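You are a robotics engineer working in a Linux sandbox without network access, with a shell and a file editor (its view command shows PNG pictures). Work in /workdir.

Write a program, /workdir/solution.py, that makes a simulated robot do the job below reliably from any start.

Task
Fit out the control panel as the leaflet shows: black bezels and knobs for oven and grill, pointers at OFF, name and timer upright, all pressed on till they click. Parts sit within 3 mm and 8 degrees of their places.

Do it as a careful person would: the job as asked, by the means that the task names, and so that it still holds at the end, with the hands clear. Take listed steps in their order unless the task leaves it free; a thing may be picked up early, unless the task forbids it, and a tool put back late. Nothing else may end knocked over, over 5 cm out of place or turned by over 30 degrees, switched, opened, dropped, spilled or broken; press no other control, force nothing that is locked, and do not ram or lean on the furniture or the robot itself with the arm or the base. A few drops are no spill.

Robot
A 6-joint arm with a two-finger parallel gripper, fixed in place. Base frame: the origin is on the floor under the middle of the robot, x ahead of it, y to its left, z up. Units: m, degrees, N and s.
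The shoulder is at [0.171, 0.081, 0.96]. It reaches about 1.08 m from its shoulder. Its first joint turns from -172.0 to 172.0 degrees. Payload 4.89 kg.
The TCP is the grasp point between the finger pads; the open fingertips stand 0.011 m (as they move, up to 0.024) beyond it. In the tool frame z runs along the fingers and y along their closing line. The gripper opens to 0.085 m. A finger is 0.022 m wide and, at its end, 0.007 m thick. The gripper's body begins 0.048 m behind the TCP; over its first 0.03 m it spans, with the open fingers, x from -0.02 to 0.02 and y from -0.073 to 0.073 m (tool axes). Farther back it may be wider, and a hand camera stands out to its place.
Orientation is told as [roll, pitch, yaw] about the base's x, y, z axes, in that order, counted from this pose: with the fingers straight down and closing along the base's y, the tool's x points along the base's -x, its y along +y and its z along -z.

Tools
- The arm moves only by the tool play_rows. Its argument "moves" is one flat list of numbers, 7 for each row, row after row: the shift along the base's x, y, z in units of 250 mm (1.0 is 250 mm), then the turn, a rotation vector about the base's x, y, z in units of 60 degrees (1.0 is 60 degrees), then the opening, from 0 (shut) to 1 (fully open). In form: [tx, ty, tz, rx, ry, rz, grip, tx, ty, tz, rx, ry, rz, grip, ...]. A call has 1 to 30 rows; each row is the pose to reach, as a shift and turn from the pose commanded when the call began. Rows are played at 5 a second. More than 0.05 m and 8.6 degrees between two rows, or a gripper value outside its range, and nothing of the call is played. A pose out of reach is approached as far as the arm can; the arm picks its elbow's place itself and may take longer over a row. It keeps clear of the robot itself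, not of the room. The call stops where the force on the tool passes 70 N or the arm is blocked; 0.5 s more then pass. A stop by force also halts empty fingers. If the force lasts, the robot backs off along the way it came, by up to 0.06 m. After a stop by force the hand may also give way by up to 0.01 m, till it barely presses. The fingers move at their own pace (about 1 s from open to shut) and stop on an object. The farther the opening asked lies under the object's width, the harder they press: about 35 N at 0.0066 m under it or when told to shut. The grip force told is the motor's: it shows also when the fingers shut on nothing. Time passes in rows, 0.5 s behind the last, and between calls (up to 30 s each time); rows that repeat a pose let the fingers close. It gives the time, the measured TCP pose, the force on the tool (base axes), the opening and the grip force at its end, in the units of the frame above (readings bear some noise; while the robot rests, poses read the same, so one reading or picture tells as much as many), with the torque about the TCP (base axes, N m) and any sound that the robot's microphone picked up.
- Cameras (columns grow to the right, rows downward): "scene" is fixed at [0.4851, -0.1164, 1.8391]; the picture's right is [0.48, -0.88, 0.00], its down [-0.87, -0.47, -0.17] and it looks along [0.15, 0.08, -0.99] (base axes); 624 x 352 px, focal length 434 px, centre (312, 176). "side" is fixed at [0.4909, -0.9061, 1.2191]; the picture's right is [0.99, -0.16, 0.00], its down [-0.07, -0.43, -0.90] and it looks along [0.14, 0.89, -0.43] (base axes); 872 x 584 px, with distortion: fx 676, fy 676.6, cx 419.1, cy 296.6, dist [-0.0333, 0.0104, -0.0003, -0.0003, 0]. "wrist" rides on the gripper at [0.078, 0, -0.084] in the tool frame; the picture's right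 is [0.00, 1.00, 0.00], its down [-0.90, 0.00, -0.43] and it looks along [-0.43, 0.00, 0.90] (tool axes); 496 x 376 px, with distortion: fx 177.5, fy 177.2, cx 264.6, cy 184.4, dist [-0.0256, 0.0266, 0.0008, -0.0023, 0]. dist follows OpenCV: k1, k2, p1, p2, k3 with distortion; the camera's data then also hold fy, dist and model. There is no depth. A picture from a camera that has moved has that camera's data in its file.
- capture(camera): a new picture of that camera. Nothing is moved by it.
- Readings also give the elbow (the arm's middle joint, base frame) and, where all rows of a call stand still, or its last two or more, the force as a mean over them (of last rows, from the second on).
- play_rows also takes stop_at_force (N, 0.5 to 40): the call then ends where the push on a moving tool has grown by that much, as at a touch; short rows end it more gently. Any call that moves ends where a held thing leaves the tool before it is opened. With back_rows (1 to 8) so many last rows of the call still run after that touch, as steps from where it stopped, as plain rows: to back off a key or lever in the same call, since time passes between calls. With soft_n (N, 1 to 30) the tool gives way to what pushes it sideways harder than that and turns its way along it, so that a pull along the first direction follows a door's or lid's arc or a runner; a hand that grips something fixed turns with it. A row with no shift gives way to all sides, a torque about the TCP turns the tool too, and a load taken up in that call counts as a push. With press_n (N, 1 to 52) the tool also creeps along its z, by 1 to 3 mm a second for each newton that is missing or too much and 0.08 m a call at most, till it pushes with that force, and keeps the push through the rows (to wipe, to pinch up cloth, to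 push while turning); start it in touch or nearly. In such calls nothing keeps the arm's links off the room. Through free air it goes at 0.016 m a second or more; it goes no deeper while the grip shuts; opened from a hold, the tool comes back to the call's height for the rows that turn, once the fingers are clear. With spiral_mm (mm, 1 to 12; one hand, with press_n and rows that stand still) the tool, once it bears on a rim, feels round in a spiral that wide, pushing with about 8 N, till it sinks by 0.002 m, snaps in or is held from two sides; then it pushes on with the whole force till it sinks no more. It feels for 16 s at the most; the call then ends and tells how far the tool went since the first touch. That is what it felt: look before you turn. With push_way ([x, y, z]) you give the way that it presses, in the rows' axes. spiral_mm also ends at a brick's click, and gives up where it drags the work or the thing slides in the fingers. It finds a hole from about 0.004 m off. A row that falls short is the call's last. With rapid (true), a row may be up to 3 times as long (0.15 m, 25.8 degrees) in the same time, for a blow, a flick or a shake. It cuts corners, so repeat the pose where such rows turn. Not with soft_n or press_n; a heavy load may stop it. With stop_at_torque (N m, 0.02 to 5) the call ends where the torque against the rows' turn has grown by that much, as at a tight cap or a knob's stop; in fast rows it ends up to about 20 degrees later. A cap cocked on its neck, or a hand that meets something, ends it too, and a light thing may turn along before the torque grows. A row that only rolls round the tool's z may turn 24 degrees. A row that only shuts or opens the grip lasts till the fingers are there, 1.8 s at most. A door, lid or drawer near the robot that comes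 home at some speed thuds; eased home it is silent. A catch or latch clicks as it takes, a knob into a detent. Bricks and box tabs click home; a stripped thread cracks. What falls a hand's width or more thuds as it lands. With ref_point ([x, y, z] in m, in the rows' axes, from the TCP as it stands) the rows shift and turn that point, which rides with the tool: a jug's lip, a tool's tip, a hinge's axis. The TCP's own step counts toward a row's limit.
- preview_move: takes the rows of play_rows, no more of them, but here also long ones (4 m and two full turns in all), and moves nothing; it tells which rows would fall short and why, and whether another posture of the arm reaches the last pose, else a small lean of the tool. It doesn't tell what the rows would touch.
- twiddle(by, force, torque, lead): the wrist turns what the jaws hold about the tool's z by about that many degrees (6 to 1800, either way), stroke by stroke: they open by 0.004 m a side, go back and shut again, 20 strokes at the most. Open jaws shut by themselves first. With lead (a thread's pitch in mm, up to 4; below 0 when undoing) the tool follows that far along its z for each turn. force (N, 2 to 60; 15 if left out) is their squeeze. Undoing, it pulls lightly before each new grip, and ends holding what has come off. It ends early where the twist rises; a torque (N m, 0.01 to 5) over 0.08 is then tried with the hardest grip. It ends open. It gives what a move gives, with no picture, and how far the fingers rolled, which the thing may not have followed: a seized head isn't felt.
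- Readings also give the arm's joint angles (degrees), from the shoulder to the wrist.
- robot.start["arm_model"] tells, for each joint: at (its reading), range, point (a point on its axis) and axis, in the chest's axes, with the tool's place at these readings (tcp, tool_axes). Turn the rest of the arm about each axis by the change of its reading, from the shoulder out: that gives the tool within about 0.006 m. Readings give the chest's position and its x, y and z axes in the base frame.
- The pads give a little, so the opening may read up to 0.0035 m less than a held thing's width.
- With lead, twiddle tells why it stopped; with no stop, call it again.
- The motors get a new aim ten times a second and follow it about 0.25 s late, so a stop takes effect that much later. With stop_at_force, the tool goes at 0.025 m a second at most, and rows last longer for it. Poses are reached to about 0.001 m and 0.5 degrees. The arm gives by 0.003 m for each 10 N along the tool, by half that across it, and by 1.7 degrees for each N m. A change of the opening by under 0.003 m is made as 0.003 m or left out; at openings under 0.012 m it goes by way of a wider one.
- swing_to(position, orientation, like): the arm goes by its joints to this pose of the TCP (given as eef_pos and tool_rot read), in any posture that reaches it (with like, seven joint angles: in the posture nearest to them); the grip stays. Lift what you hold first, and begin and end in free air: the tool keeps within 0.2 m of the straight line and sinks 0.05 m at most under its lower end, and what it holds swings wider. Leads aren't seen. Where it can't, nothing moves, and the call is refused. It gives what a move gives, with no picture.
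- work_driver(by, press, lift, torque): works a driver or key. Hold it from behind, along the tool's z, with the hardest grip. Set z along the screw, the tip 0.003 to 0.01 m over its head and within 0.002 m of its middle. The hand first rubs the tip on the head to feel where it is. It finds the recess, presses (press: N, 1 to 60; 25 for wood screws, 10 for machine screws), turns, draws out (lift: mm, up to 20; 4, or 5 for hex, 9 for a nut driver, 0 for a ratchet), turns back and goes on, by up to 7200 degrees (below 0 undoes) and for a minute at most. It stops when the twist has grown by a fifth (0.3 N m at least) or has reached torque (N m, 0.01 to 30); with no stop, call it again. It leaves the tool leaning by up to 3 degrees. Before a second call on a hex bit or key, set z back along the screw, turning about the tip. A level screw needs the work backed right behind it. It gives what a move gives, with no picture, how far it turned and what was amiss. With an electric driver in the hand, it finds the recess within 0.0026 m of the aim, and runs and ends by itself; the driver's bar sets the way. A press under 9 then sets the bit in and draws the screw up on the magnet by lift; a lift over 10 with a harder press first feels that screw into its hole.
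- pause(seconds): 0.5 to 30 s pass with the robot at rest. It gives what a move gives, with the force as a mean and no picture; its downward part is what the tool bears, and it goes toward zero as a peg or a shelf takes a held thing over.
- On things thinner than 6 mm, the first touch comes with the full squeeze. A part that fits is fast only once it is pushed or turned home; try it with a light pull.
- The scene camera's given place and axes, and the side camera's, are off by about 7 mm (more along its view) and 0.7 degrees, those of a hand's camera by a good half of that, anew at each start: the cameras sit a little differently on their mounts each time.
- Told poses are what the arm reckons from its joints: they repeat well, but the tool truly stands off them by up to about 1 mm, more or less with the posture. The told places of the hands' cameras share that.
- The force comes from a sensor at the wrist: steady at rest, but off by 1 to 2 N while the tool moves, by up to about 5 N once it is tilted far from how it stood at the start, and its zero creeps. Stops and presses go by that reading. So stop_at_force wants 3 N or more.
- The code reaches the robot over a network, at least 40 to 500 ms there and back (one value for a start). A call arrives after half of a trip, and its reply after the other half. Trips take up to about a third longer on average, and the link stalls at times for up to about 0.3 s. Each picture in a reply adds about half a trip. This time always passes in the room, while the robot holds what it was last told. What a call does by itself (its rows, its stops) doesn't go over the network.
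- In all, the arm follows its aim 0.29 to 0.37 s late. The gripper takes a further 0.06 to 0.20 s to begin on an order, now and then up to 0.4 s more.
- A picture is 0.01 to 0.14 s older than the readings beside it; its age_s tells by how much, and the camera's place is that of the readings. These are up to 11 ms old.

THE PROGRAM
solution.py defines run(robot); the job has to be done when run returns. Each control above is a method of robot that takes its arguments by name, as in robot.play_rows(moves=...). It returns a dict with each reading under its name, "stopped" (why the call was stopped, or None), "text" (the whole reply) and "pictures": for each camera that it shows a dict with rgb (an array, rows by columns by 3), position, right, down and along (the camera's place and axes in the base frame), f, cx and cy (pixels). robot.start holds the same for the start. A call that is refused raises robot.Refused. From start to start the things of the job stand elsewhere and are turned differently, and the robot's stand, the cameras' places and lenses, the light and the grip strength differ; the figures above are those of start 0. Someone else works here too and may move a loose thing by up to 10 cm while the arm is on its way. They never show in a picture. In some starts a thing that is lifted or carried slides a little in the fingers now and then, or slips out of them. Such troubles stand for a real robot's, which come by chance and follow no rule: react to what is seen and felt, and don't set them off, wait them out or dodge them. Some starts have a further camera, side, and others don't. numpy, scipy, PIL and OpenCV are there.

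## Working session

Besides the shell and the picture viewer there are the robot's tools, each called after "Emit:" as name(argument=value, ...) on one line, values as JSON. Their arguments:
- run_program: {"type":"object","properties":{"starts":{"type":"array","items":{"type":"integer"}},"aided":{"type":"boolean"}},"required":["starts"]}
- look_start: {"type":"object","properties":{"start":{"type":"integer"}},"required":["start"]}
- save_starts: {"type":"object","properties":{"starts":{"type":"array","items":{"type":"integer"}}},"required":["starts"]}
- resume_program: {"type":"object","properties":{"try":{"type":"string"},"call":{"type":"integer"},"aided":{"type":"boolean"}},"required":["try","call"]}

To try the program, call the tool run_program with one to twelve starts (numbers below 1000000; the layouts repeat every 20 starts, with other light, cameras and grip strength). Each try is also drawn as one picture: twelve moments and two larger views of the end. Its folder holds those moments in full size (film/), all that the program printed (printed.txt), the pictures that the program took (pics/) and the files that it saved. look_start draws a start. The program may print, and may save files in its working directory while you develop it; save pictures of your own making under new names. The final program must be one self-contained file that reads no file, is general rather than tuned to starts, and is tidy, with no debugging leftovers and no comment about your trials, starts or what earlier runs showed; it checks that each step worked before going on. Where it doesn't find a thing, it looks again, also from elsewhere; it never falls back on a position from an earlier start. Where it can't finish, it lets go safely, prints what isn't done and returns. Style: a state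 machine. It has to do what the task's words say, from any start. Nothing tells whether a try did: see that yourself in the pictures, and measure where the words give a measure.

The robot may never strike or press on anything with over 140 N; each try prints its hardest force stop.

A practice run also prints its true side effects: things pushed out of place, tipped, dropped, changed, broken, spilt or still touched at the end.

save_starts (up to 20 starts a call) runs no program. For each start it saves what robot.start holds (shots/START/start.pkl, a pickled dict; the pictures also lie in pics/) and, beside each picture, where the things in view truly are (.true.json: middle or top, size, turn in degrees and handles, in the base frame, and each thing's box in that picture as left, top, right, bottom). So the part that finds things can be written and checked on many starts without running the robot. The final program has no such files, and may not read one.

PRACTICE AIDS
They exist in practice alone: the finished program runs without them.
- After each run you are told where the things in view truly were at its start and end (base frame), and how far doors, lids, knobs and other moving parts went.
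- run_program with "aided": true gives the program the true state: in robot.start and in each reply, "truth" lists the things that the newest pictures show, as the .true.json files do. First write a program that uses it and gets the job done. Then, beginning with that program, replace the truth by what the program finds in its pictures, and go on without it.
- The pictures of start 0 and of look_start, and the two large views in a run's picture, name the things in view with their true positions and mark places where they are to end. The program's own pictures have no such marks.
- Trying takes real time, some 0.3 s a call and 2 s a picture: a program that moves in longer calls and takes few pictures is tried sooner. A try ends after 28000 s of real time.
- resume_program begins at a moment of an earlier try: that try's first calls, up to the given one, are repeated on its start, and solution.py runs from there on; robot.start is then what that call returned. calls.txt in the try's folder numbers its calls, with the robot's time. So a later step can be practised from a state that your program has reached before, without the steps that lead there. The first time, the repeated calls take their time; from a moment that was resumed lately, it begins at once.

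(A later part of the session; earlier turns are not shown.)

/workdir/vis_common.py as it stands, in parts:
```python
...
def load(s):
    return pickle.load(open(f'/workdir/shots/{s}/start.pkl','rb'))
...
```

View /workdir/v/o0.png

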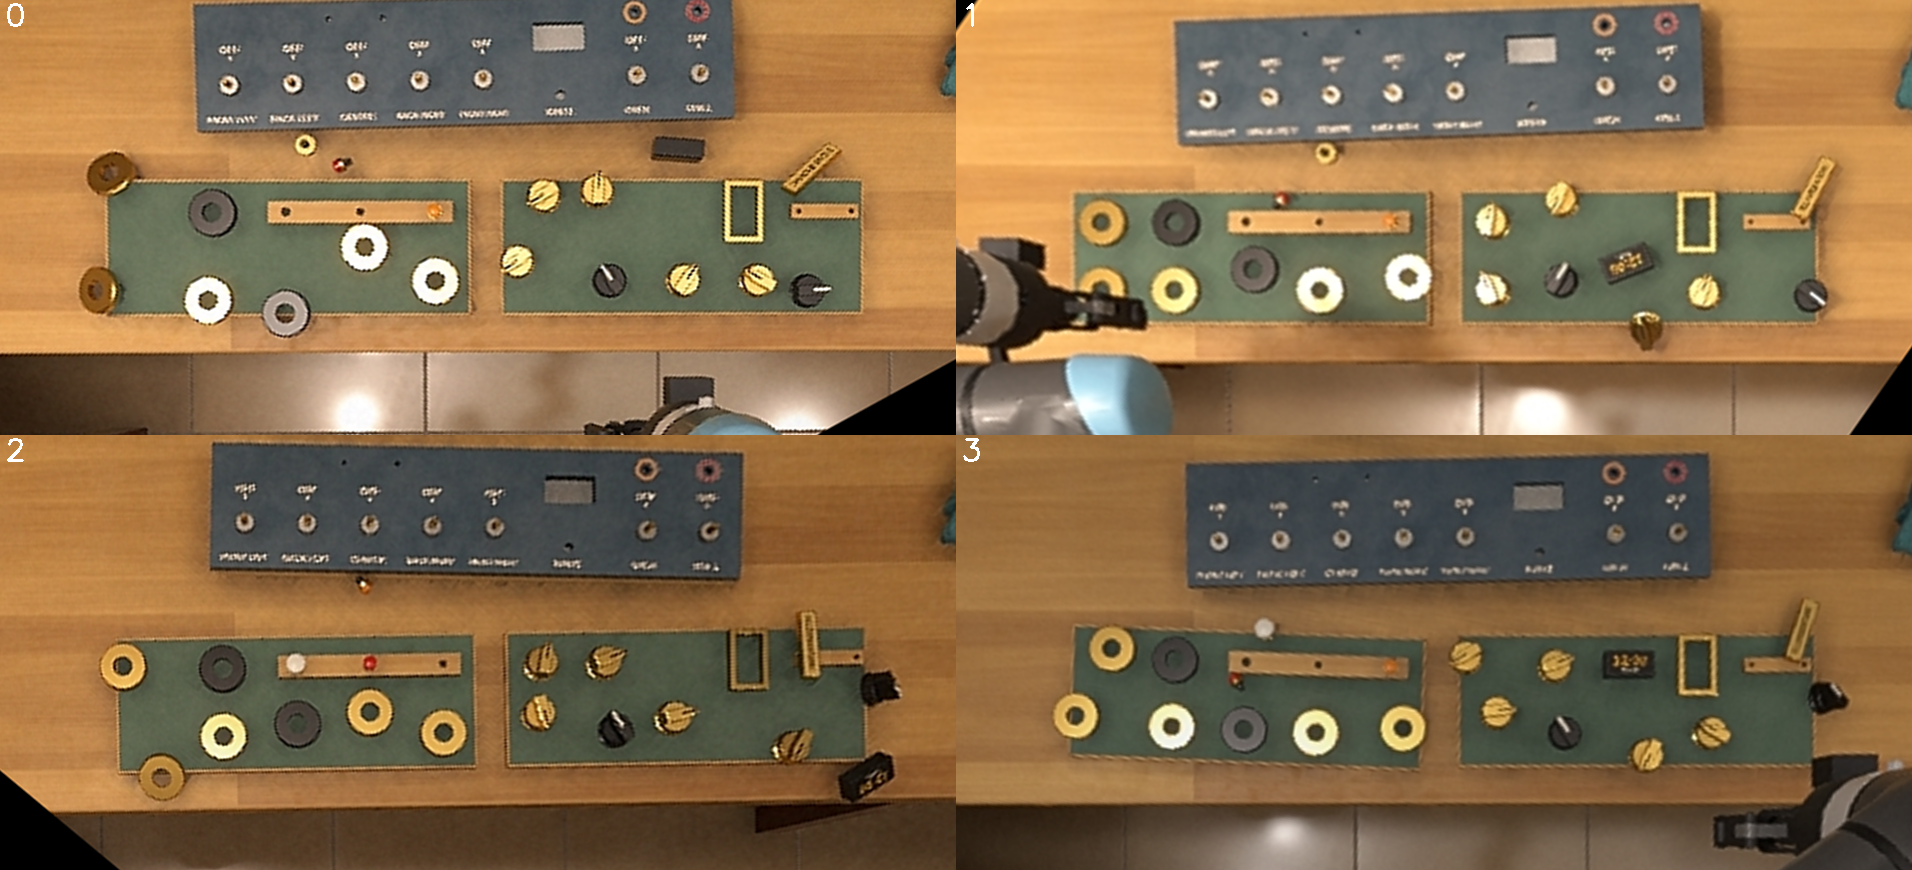

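View /workdir/v/o1.png

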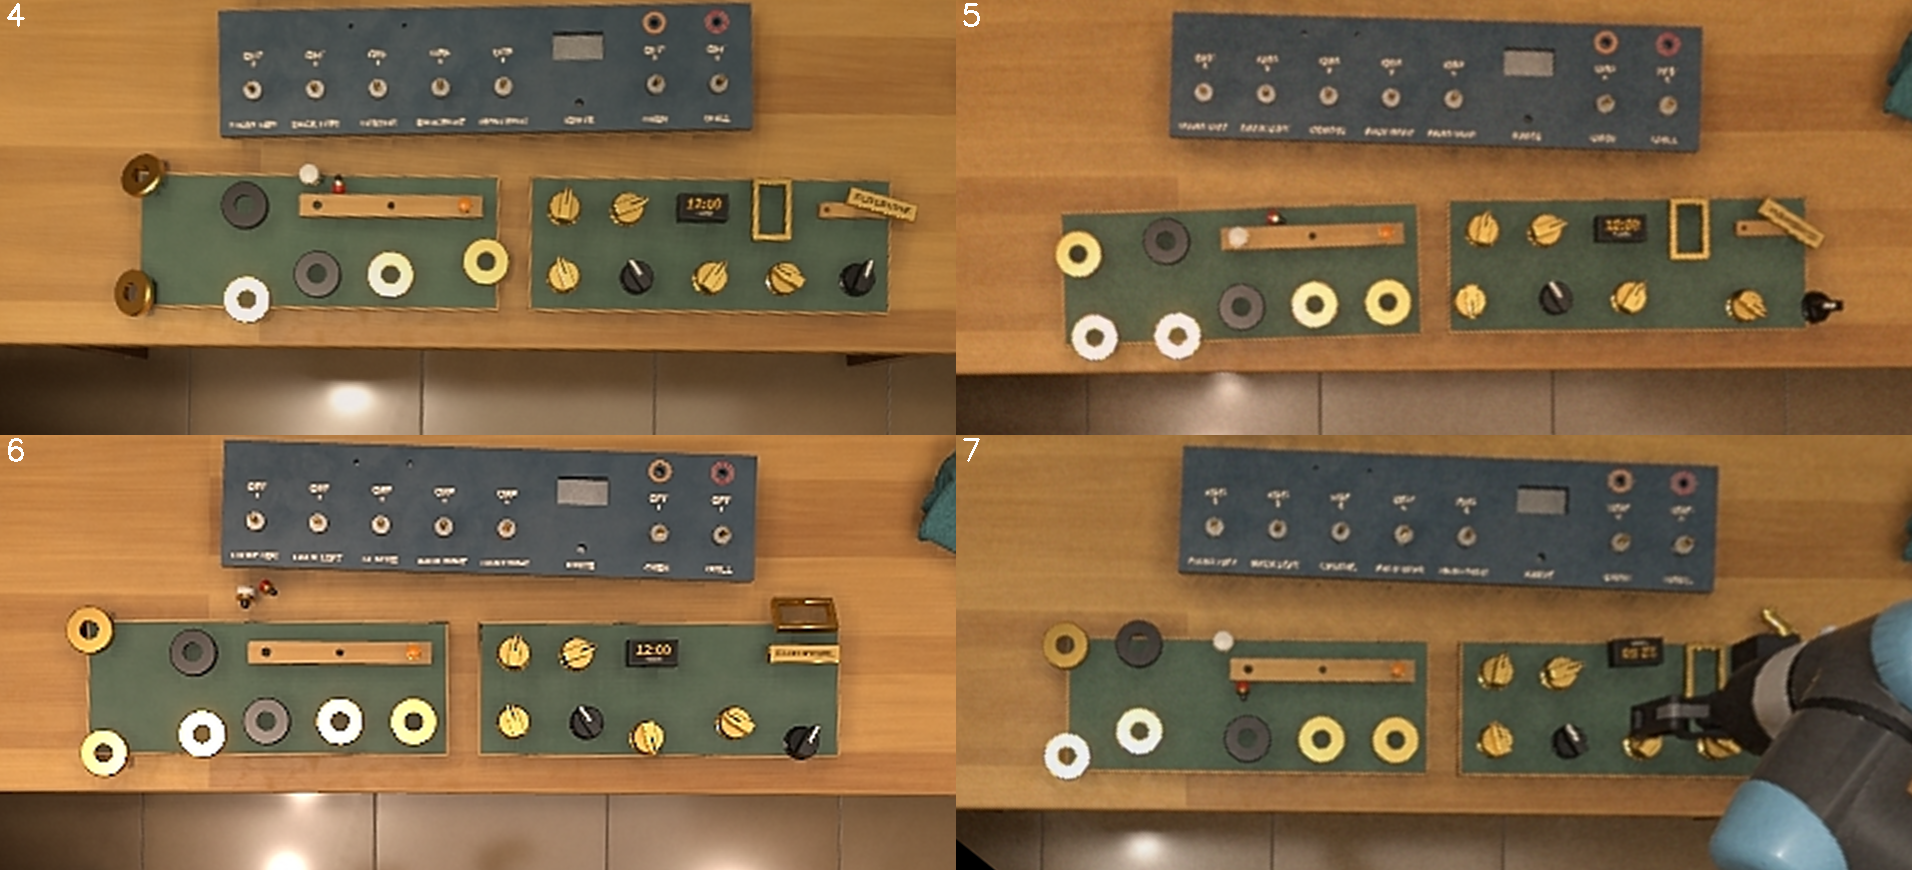

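View /workdir/v/o2.png

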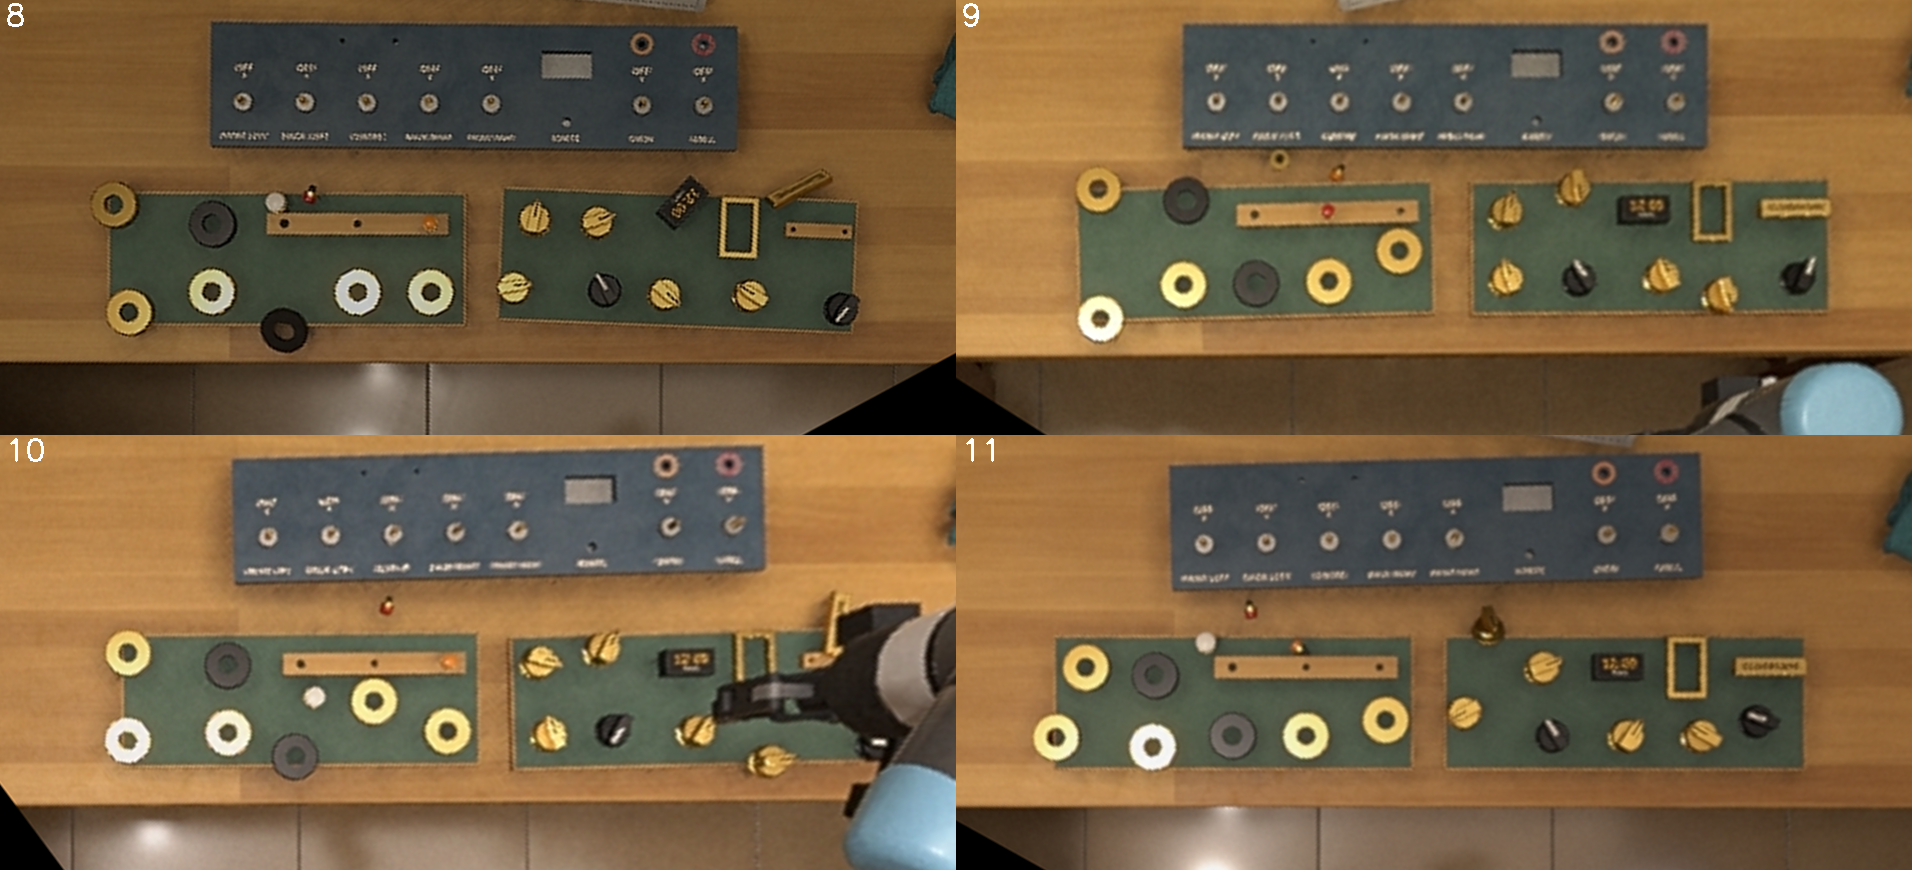

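View /workdir/v/o3.png

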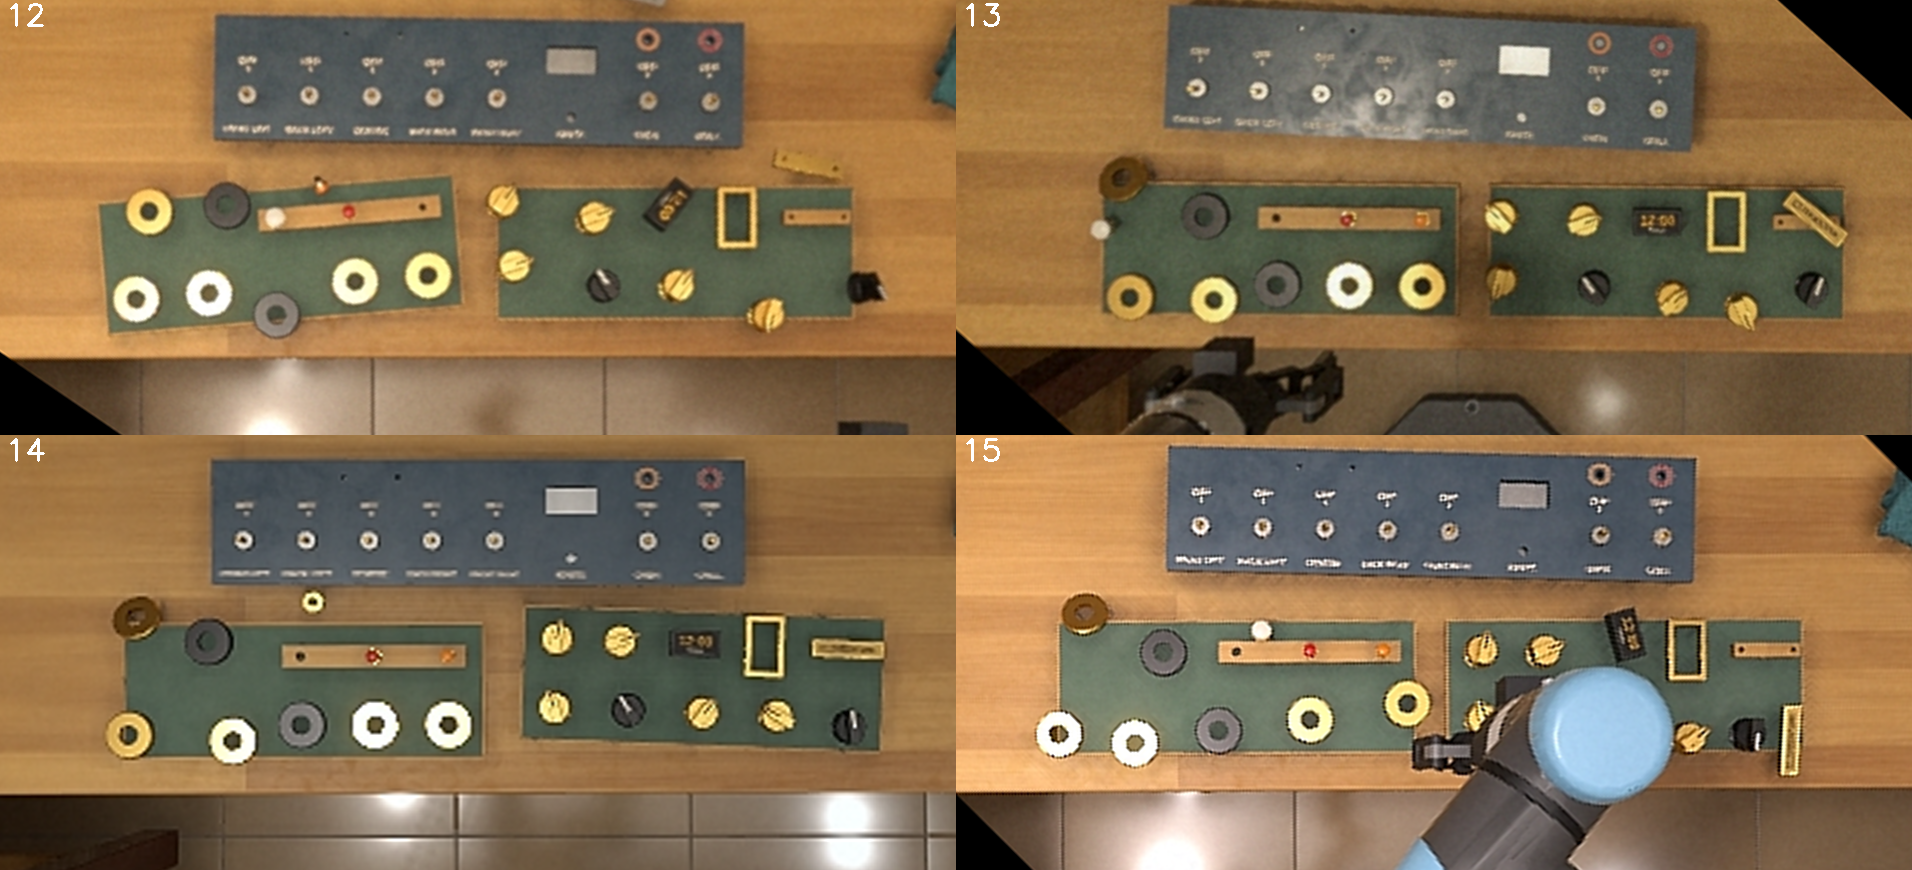

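View /workdir/v/o4.png

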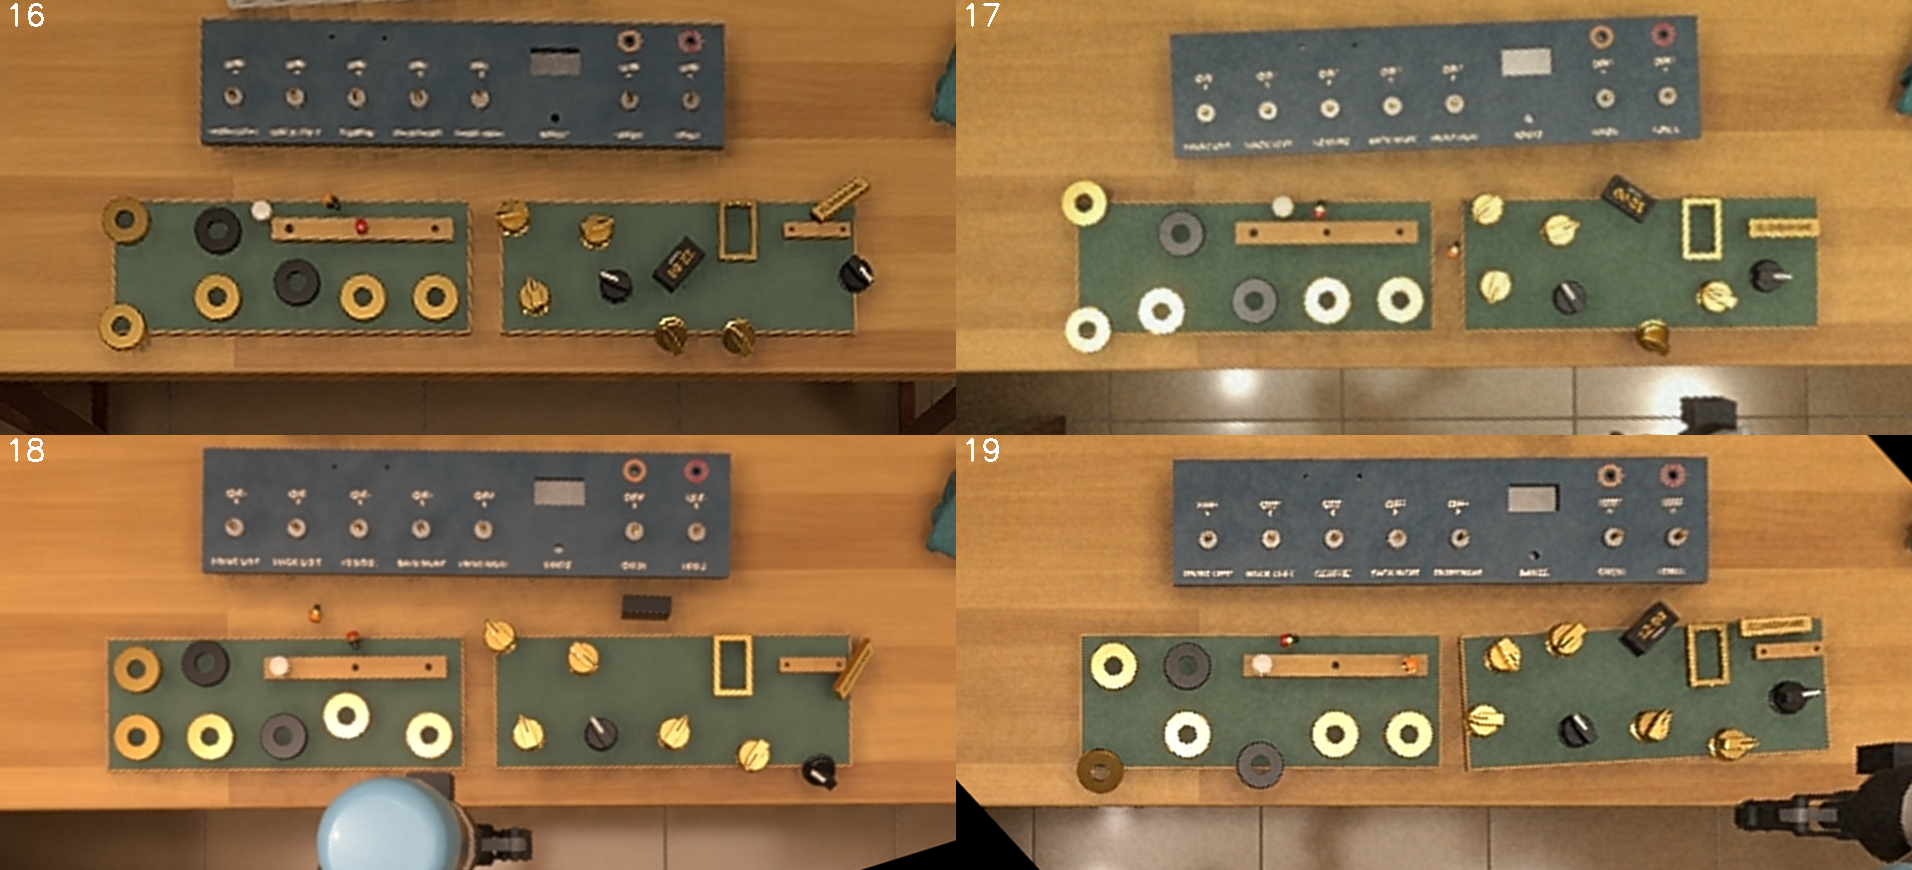

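```bash
cd /workdir; cat > base.py <<'E'
import math, time, pickle
import numpy as np, cv2
from scipy.spatial.transform import Rotation as Rot
R0 = np.diag([-1.0, 1.0, -1.0])
def tool_R(rpy): return Rot.from_euler('xyz', rpy, degrees=True).as_matrix() @ R0
class Arm:
    def __init__(s, robot):
        s.robot = robot; s.take(robot.start); s.grip = 1.0; s.log=[]
    def take(s, r):
        s.r = r; s.p = np.array(r['eef_pos'], float); s.R = tool_R(r['tool_rot']); return r
    def go(s, p=None, R=None, grip=None, step=0.045, hold=0, **kw):
        p = s.p if p is None else np.asarray(p, float); R = s.R if R is None else R
        if grip is not None: s.grip = grip
        while True:
            d = p - s.p; w = Rot.from_matrix(R @ s.R.T).as_rotvec(degrees=True)
            n = max(1, math.ceil(np.linalg.norm(d) / step), math.ceil(np.linalg.norm(w) / 8.0))
            m = min(n, 30-hold); rows = []
            for i in list(range(1, m + 1))+[m]*hold:
                rows += list(d * i / n / 0.25) + list(w * i / n / 60) + [s.grip]
            t=time.time()
            r = s.take(s.robot.play_rows(moves=[float(v) for v in rows], **kw))
            s.dt=time.time()-t
            if m == n or r['stopped']: return r
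    def cap(s, cam='wrist'):
        return s.robot.capture(camera=cam)
E
cat base.py > solution.py; cat >> solution.py <<'E'
def run(robot):
    a = Arm(robot)
    print(robot.start.keys(), [m for m in dir(robot) if not m.startswith('_')])
    print(robot.start.get('truth'))
    out=[]
    r=a.go([0.55,-0.2,1.0], tool_R([0,0,0])); print(a.dt, r.keys(), r['text'], list(r['pictures']))
    t=time.time(); r=a.cap(); print(time.time()-t, r.keys(), r['text'], list(r['pictures']))
    for p,rpy in [([0.78,0.17,0.86],[0,0,0]),([0.78,0.0,0.86],[0,0,0]),([0.78,-0.15,0.86],[0,0,0]),([0.79,-0.27,0.84],[0,0,0]),
                  ([0.69,-0.29,0.83],[0,0,0]),([0.66,-0.42,0.81],[0,0,0]),([0.55,-0.40,0.81],[0,0,0]),([0.68,0.10,0.80],[0,0,0]),([0.62,0.0,0.80],[0,0,0]),([0.66,0.33,0.80],[0,0,0])]:
        r=a.go(p,tool_R(rpy)); print(a.dt, r['time_s'], r['eef_pos'], r['tool_rot'], r['force'], r['stopped'], list(r['pictures']), r.get('truth') and [t['name'] for t in r['truth']])
        t=time.time(); r=a.cap(); print(time.time()-t, r['time_s']); out.append(r)
    pickle.dump(out,open('out.pkl','wb'))
E
```

```text
(no output)
```

Emit:
run_program(starts=[0], aided=true)

```text
start 0: the program crashed; ended at 6 s after 4 calls; force stops 0; side effects: none; picture: runs/002_start0/film.png
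truly, at the start (base frame, m): blue control panel middle [0.789, -0.048, 0.77], turned -89.0 degrees; brass bezel middle [0.537, 0.37, 0.754], turned 6.0 degrees; brass bezel middle [0.525, 0.244, 0.756], turned 147.0 degrees; brass bezel middle [0.585, 0.067, 0.756], turned 33.0 degrees; brass bezel middle [0.546, -0.013, 0.756], turned -90.0 degrees; brass bezel middle [0.669, 0.356, 0.753], turned 22.0 degrees; black bezel middle [0.51, 0.157, 0.756], turned 122.0 degrees; black bezel middle [0.624, 0.239, 0.756], turned -90.0 degrees; timer module middle [0.694, -0.289, 0.755], turned 86.0 degrees; brass pointer knob middle [0.567, -0.105, 0.766], turned 36.0 degrees; brass pointer knob middle [0.547, -0.295, 0.766], turned -125.0 degrees; brass pointer knob middle [0.547, -0.378, 0.766], turned -30.0 degrees; brass pointer knob middle [0.641, -0.135, 0.766], turned 36.0 degrees; brass pointer knob middle [0.649, -0.197, 0.766], turned -91.0 degrees; black pointer knob middle [0.547, -0.21, 0.766], turned -55.0 degrees; black pointer knob middle [0.534, -0.438, 0.766], turned -176.0 degrees
truly, at the end (base frame, m): blue control panel middle [0.789, -0.048, 0.77], turned -89.0 degrees; brass bezel middle [0.537, 0.37, 0.754], turned 6.0 degrees; brass bezel middle [0.525, 0.244, 0.756], turned 147.0 degrees; brass bezel middle [0.585, 0.067, 0.756], turned 33.0 degrees; brass bezel middle [0.546, -0.013, 0.756], turned -90.0 degrees; brass bezel middle [0.669, 0.356, 0.753], turned 22.0 degrees; black bezel middle [0.51, 0.157, 0.756], turned 122.0 degrees; black bezel middle [0.624, 0.239, 0.756], turned -90.0 degrees; timer module middle [0.694, -0.289, 0.755], turned 86.0 degrees; brass pointer knob middle [0.567, -0.105, 0.766], turned 36.0 degrees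; brass pointer knob middle [0.547, -0.295, 0.766], turned -125.0 degrees; brass pointer knob middle [0.547, -0.378, 0.766], turned -30.0 degrees; brass pointer knob middle [0.641, -0.135, 0.766], turned 36.0 degrees; brass pointer knob middle [0.649, -0.197, 0.766], turned -91.0 degrees; black pointer knob middle [0.547, -0.21, 0.766], turned -55.0 degrees; black pointer knob middle [0.534, -0.438, 0.766], turned -176.0 degrees
r knob', 'centre': [0.547, -0.295, 0.766], 'size': [0.039, 0.04, 0.028], 'yaw': -125.0, 'tilt': 0, 'foot_top_z': [0.752, 0.78]}, {'name': 'brass pointer knob', 'centre': [0.547, -0.378, 0.766], 'size': [0.039, 0.04, 0.028], 'yaw': -30.0, 'tilt': 0, 'foot_top_z': [0.752, 0.78]}, {'name': 'brass pointer knob', 'centre': [0.641, -0.135, 0.766], 'size': [0.039, 0.04, 0.028], 'yaw': 36.0, 'tilt': 0, 'foot_top_z': [0.752, 0.78]}, {'name': 'brass pointer knob', 'centre': [0.649, -0.197, 0.766], 'size': [0.039, 0.04, 0.028], 'yaw': -91.0, 'tilt': 0, 'foot_top_z': [0.752, 0.78]}, {'name': 'black pointer knob', 'centre': [0.547, -0.21, 0.766], 'size': [0.039, 0.04, 0.028], 'yaw': -55.0, 'tilt': 0, 'foot_top_z': [0.752, 0.78]}, {'name': 'black pointer knob', 'centre': [0.534, -0.438, 0.766], 'size': [0.039, 0.04, 0.028], 'yaw': -176.0, 'tilt': 0, 'foot_top_z': [0.752, 0.78]}]
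1.2208993434906006 dict_keys(['stopped', 'text', 'time_s', 'eef_pos', 'tool_rot', 'force', 'ft_torque', 'gripper_width', 'finger_force', 'joint angles', 'elbow', "joints allow a turn about the tool's z of", 'chest position', 'chest axes', 'truth', 'pictures']) time_s: 1.6
eef_pos: [0.55, -0.2002, 0.9997]
tool_rot: [0.0, 0.2, 0.0]
force: [0.0, -0.1, 0.2]
ft_torque: [-0.01, -0.01, 0.0]
gripper_width: 0.0852
finger_force: 0.0
joint angles: [-36.8, 6.3, 0.0, 104.7, 110.9, 90.1, -36.8]
elbow: [0.1011, -0.0221, 1.382]
joints allow a turn about the tool's z of: [210.0, -130.0]
chest position: [-0.0, 0.0001, 0.96]
chest axes: [[1.0, 0.0, -0.0001], [0.0, 1.0, 0.0], [0.0001, 0.0, 1.0]] []
1.0659911632537842 dict_keys(['stopped', 'text', 'taken', 'truth', 'pictures']) taken ['wrist']
2.0327649116516113 5.2 [0.7796, 0.1704, 0.86] [0.0, -0.1, 0.0] [-0.1, -0.3, 0.1] None [] ['blue control panel', 'brass bezel', 'brass bezel', 'brass bezel', 'brass bezel', 'brass bezel', 'black bezel', 'black bezel', 'timer module', 'brass pointer knob', 'brass pointer knob', 'brass pointer knob', 'brass pointer knob', 'brass pointer knob', 'black pointer knob', 'black pointer knob']
Traceback (most recent call last):
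  File "solution.py", line 36, in run
    t=time.time(); r=a.cap(); print(time.time()-t, r['time_s']); out.append(r)
                                                   ~^^^^^^^^^^
KeyError: 'time_s'
```

```bash
cd /workdir; ls; ls -R tries* | head -60
```

```text
base.py
pics
runs
shots
solution.py
start0
v
vis_common.pyls: cannot access 'tries*': No such file or directory
```

```bash
cd /workdir; sed -i "s/print(time.time()-t, r\['time_s'\]); out.append(r)/print(time.time()-t); r['pose']=(a.p,a.R); out.append(r)/; /robot.start.get('truth')/d; s/, r.get('truth') and .*/)/" solution.py; tail -14 solution.py; ls -R runs | head -40
```

```text
            if m == n or r['stopped']: return r
    def cap(s, cam='wrist'):
        return s.robot.capture(camera=cam)
def run(robot):
    a = Arm(robot)
    print(robot.start.keys(), [m for m in dir(robot) if not m.startswith('_')])
    out=[]
    r=a.go([0.55,-0.2,1.0], tool_R([0,0,0])); print(a.dt, r.keys(), r['text'], list(r['pictures']))
    t=time.time(); r=a.cap(); print(time.time()-t, r.keys(), r['text'], list(r['pictures']))
    for p,rpy in [([0.78,0.17,0.86],[0,0,0]),([0.78,0.0,0.86],[0,0,0]),([0.78,-0.15,0.86],[0,0,0]),([0.79,-0.27,0.84],[0,0,0]),
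                  ([0.69,-0.29,0.83],[0,0,0]),([0.66,-0.42,0.81],[0,0,0]),([0.55,-0.40,0.81],[0,0,0]),([0.68,0.10,0.80],[0,0,0]),([0.62,0.0,0.80],[0,0,0]),([0.66,0.33,0.80],[0,0,0])]:
        r=a.go(p,tool_R(rpy)); print(a.dt, r['time_s'], r['eef_pos'], r['tool_rot'], r['force'], r['stopped'], list(r['pictures']))
        t=time.time(); r=a.cap(); print(time.time()-t); r['pose']=(a.p,a.R); out.append(r)
    pickle.dump(out,open('out.pkl','wb'))
runs:
002_start0

runs/002_start0:
calls.txt
film
film.png
pics
printed.txt
solution.py

runs/002_start0/film:
00_0s.png
01_0s.png
02_0s.png
03_5s.png
04_5s.png
05_5s.png
06_5s.png
07_5s.png
08_5s.png
09_6s.png
10_6s.png
11_6s.png

runs/002_start0/pics:
000_scene.json
000_scene.png
000_side.json
000_side.png
000_wrist.json
000_wrist.png
002_wrist.json
002_wrist.png
005_wrist.json
005_wrist.png
```

Emit:
run_program(starts=[0])

```text
start 0: the program ran to its end; ended at 25 s after 22 calls; force stops 0; side effects: none; picture: runs/003_start0/film.png
truly, at the start (base frame, m): blue control panel middle [0.789, -0.048, 0.77], turned -89.0 degrees; brass bezel middle [0.537, 0.37, 0.754], turned 6.0 degrees; brass bezel middle [0.525, 0.244, 0.756], turned 147.0 degrees; brass bezel middle [0.585, 0.067, 0.756], turned 33.0 degrees; brass bezel middle [0.546, -0.013, 0.756], turned -90.0 degrees; brass bezel middle [0.669, 0.356, 0.753], turned 22.0 degrees; black bezel middle [0.51, 0.157, 0.756], turned 122.0 degrees; black bezel middle [0.624, 0.239, 0.756], turned -90.0 degrees; timer module middle [0.694, -0.289, 0.755], turned 86.0 degrees; brass pointer knob middle [0.567, -0.105, 0.766], turned 36.0 degrees; brass pointer knob middle [0.547, -0.295, 0.766], turned -125.0 degrees; brass pointer knob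 middle [0.547, -0.378, 0.766], turned -30.0 degrees; brass pointer knob middle [0.641, -0.135, 0.766], turned 36.0 degrees; brass pointer knob middle [0.649, -0.197, 0.766], turned -91.0 degrees; black pointer knob middle [0.547, -0.21, 0.766], turned -55.0 degrees; black pointer knob middle [0.534, -0.438, 0.766], turned -176.0 degrees
truly, at the end (base frame, m): blue control panel middle [0.789, -0.048, 0.77], turned -89.0 degrees; brass bezel middle [0.537, 0.37, 0.754], turned 6.0 degrees; brass bezel middle [0.525, 0.244, 0.756], turned 147.0 degrees; brass bezel middle [0.585, 0.067, 0.756], turned 33.0 degrees; brass bezel middle [0.546, -0.013, 0.756], turned -90.0 degrees; brass bezel middle [0.669, 0.356, 0.753], turned 22.0 degrees; black bezel middle [0.51, 0.157, 0.756], turned 122.0 degrees; black bezel middle [0.624, 0.239, 0.756], turned -90.0 degrees; timer module middle [0.694, -0.289, 0.755], turned 86.0 degrees; brass pointer knob middle [0.567, -0.105, 0.766], turned 36.0 degrees; brass pointer knob middle [0.547, -0.295, 0.766], turned -125.0 degrees; brass pointer knob middle [0.547, -0.378, 0.766], turned -30.0 degrees; brass pointer knob middle [0.641, -0.135, 0.766], turned 36.0 degrees; brass pointer knob middle [0.649, -0.197, 0.766], turned -91.0 degrees; black pointer knob middle [0.547, -0.21, 0.766], turned -55.0 degrees; black pointer knob middle [0.534, -0.438, 0.766], turned -176.0 degrees
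dict_keys(['stopped', 'text', 'time_s', 'eef_pos', 'tool_rot', 'force', 'ft_torque', 'gripper_width', 'finger_force', 'joint angles', 'elbow', 'chest position', 'chest axes', 'pictures', 'arm_model']) ['Refused', 'start']
1.121377944946289 dict_keys(['stopped', 'text', 'time_s', 'eef_pos', 'tool_rot', 'force', 'ft_torque', 'gripper_width', 'finger_force', 'joint angles', 'elbow', "joints allow a turn about the tool's z of", 'chest position', 'chest axes', 'pictures']) time_s: 1.6
eef_pos: [0.55, -0.2002, 0.9997]
tool_rot: [0.0, 0.2, 0.0]
force: [0.0, -0.1, 0.2]
ft_torque: [-0.01, -0.01, 0.0]
gripper_width: 0.0852
finger_force: 0.0
joint angles: [-36.8, 6.3, 0.0, 104.7, 110.9, 90.1, -36.8]
elbow: [0.1011, -0.0221, 1.382]
joints allow a turn about the tool's z of: [210.0, -130.0]
chest position: [-0.0, 0.0001, 0.96]
chest axes: [[1.0, 0.0, -0.0001], [0.0, 1.0, 0.0], [0.0001, 0.0, 1.0]] []
1.0153369903564453 dict_keys(['stopped', 'text', 'taken', 'pictures']) taken ['wrist']
2.1019113063812256 5.2 [0.7796, 0.1704, 0.86] [0.0, -0.1, 0.0] [-0.1, -0.3, 0.1] None []
1.167600393295288
1.222076416015625 7.2 [0.7804, -0.0003, 0.8602] [0.2, -0.2, 0.0] [0.1, 0.0, 0.3] None []
0.899301290512085
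1.1279921531677246 9.3 [0.7795, -0.1505, 0.8597] [0.0, 0.3, 0.0] [0.1, 0.1, 0.0] None []
0.9591474533081055
1.3997325897216797 11.1 [0.7904, -0.2695, 0.8403] [-0.2, -0.3, 0.0] [0.1, -0.3, -0.2] None []
1.2203338146209717
1.1877236366271973 12.9 [0.6898, -0.2894, 0.83] [0.2, -0.2, 0.1] [0.2, 0.5, 0.0] None []
0.8837471008300781
1.2429759502410889 14.9 [0.6604, -0.4211, 0.8102] [-0.1, 0.4, 0.0] [0.3, 0.3, -0.4] None []
0.8792991638183594
1.2810006141662598 16.7 [0.5496, -0.399, 0.8097] [0.1, -0.2, 0.0] [0.1, 0.3, -0.1] None []
1.1168434619903564
2.681659460067749 20.4 [0.6798, 0.0996, 0.8] [-0.4, 0.2, -0.1] [0.3, 0.0, -0.1] None []
0.9522709846496582
1.1291954517364502 22.2 [0.6205, 0.0002, 0.7999] [0.2, -0.3, -0.1] [0.4, 0.2, -0.2] None []
1.1790964603424072
2.191909074783325 25.0 [0.6596, 0.3296, 0.8] [-0.1, 0.0, -0.1] [0.4, 0.3, -0.1] None []
0.8985252380371094
```

```bash
cd /workdir; ls runs/003_start0; python3 -c "
import pickle,cv2,numpy as np
o=pickle.load(open('runs/003_start0/out.pkl','rb'))
ims=[cv2.resize(r['pictures']['wrist']['rgb'][20:290,100:430],None,fx=2.9,fy=2.9,interpolation=cv2.INTER_CUBIC) for r in o]
cv2.imwrite('v/a.png',np.vstack([np.hstack([ims[0],ims[3]]),np.hstack([ims[4],ims[5]])])[...,::-1])
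cv2.imwrite('v/b.png',np.vstack([np.hstack(ims[6:8]),np.hstack(ims[8:10])])[...,::-1])
"
```

```text
calls.txt
film
film.png
out.pkl
pics
printed.txt
solution.py
```

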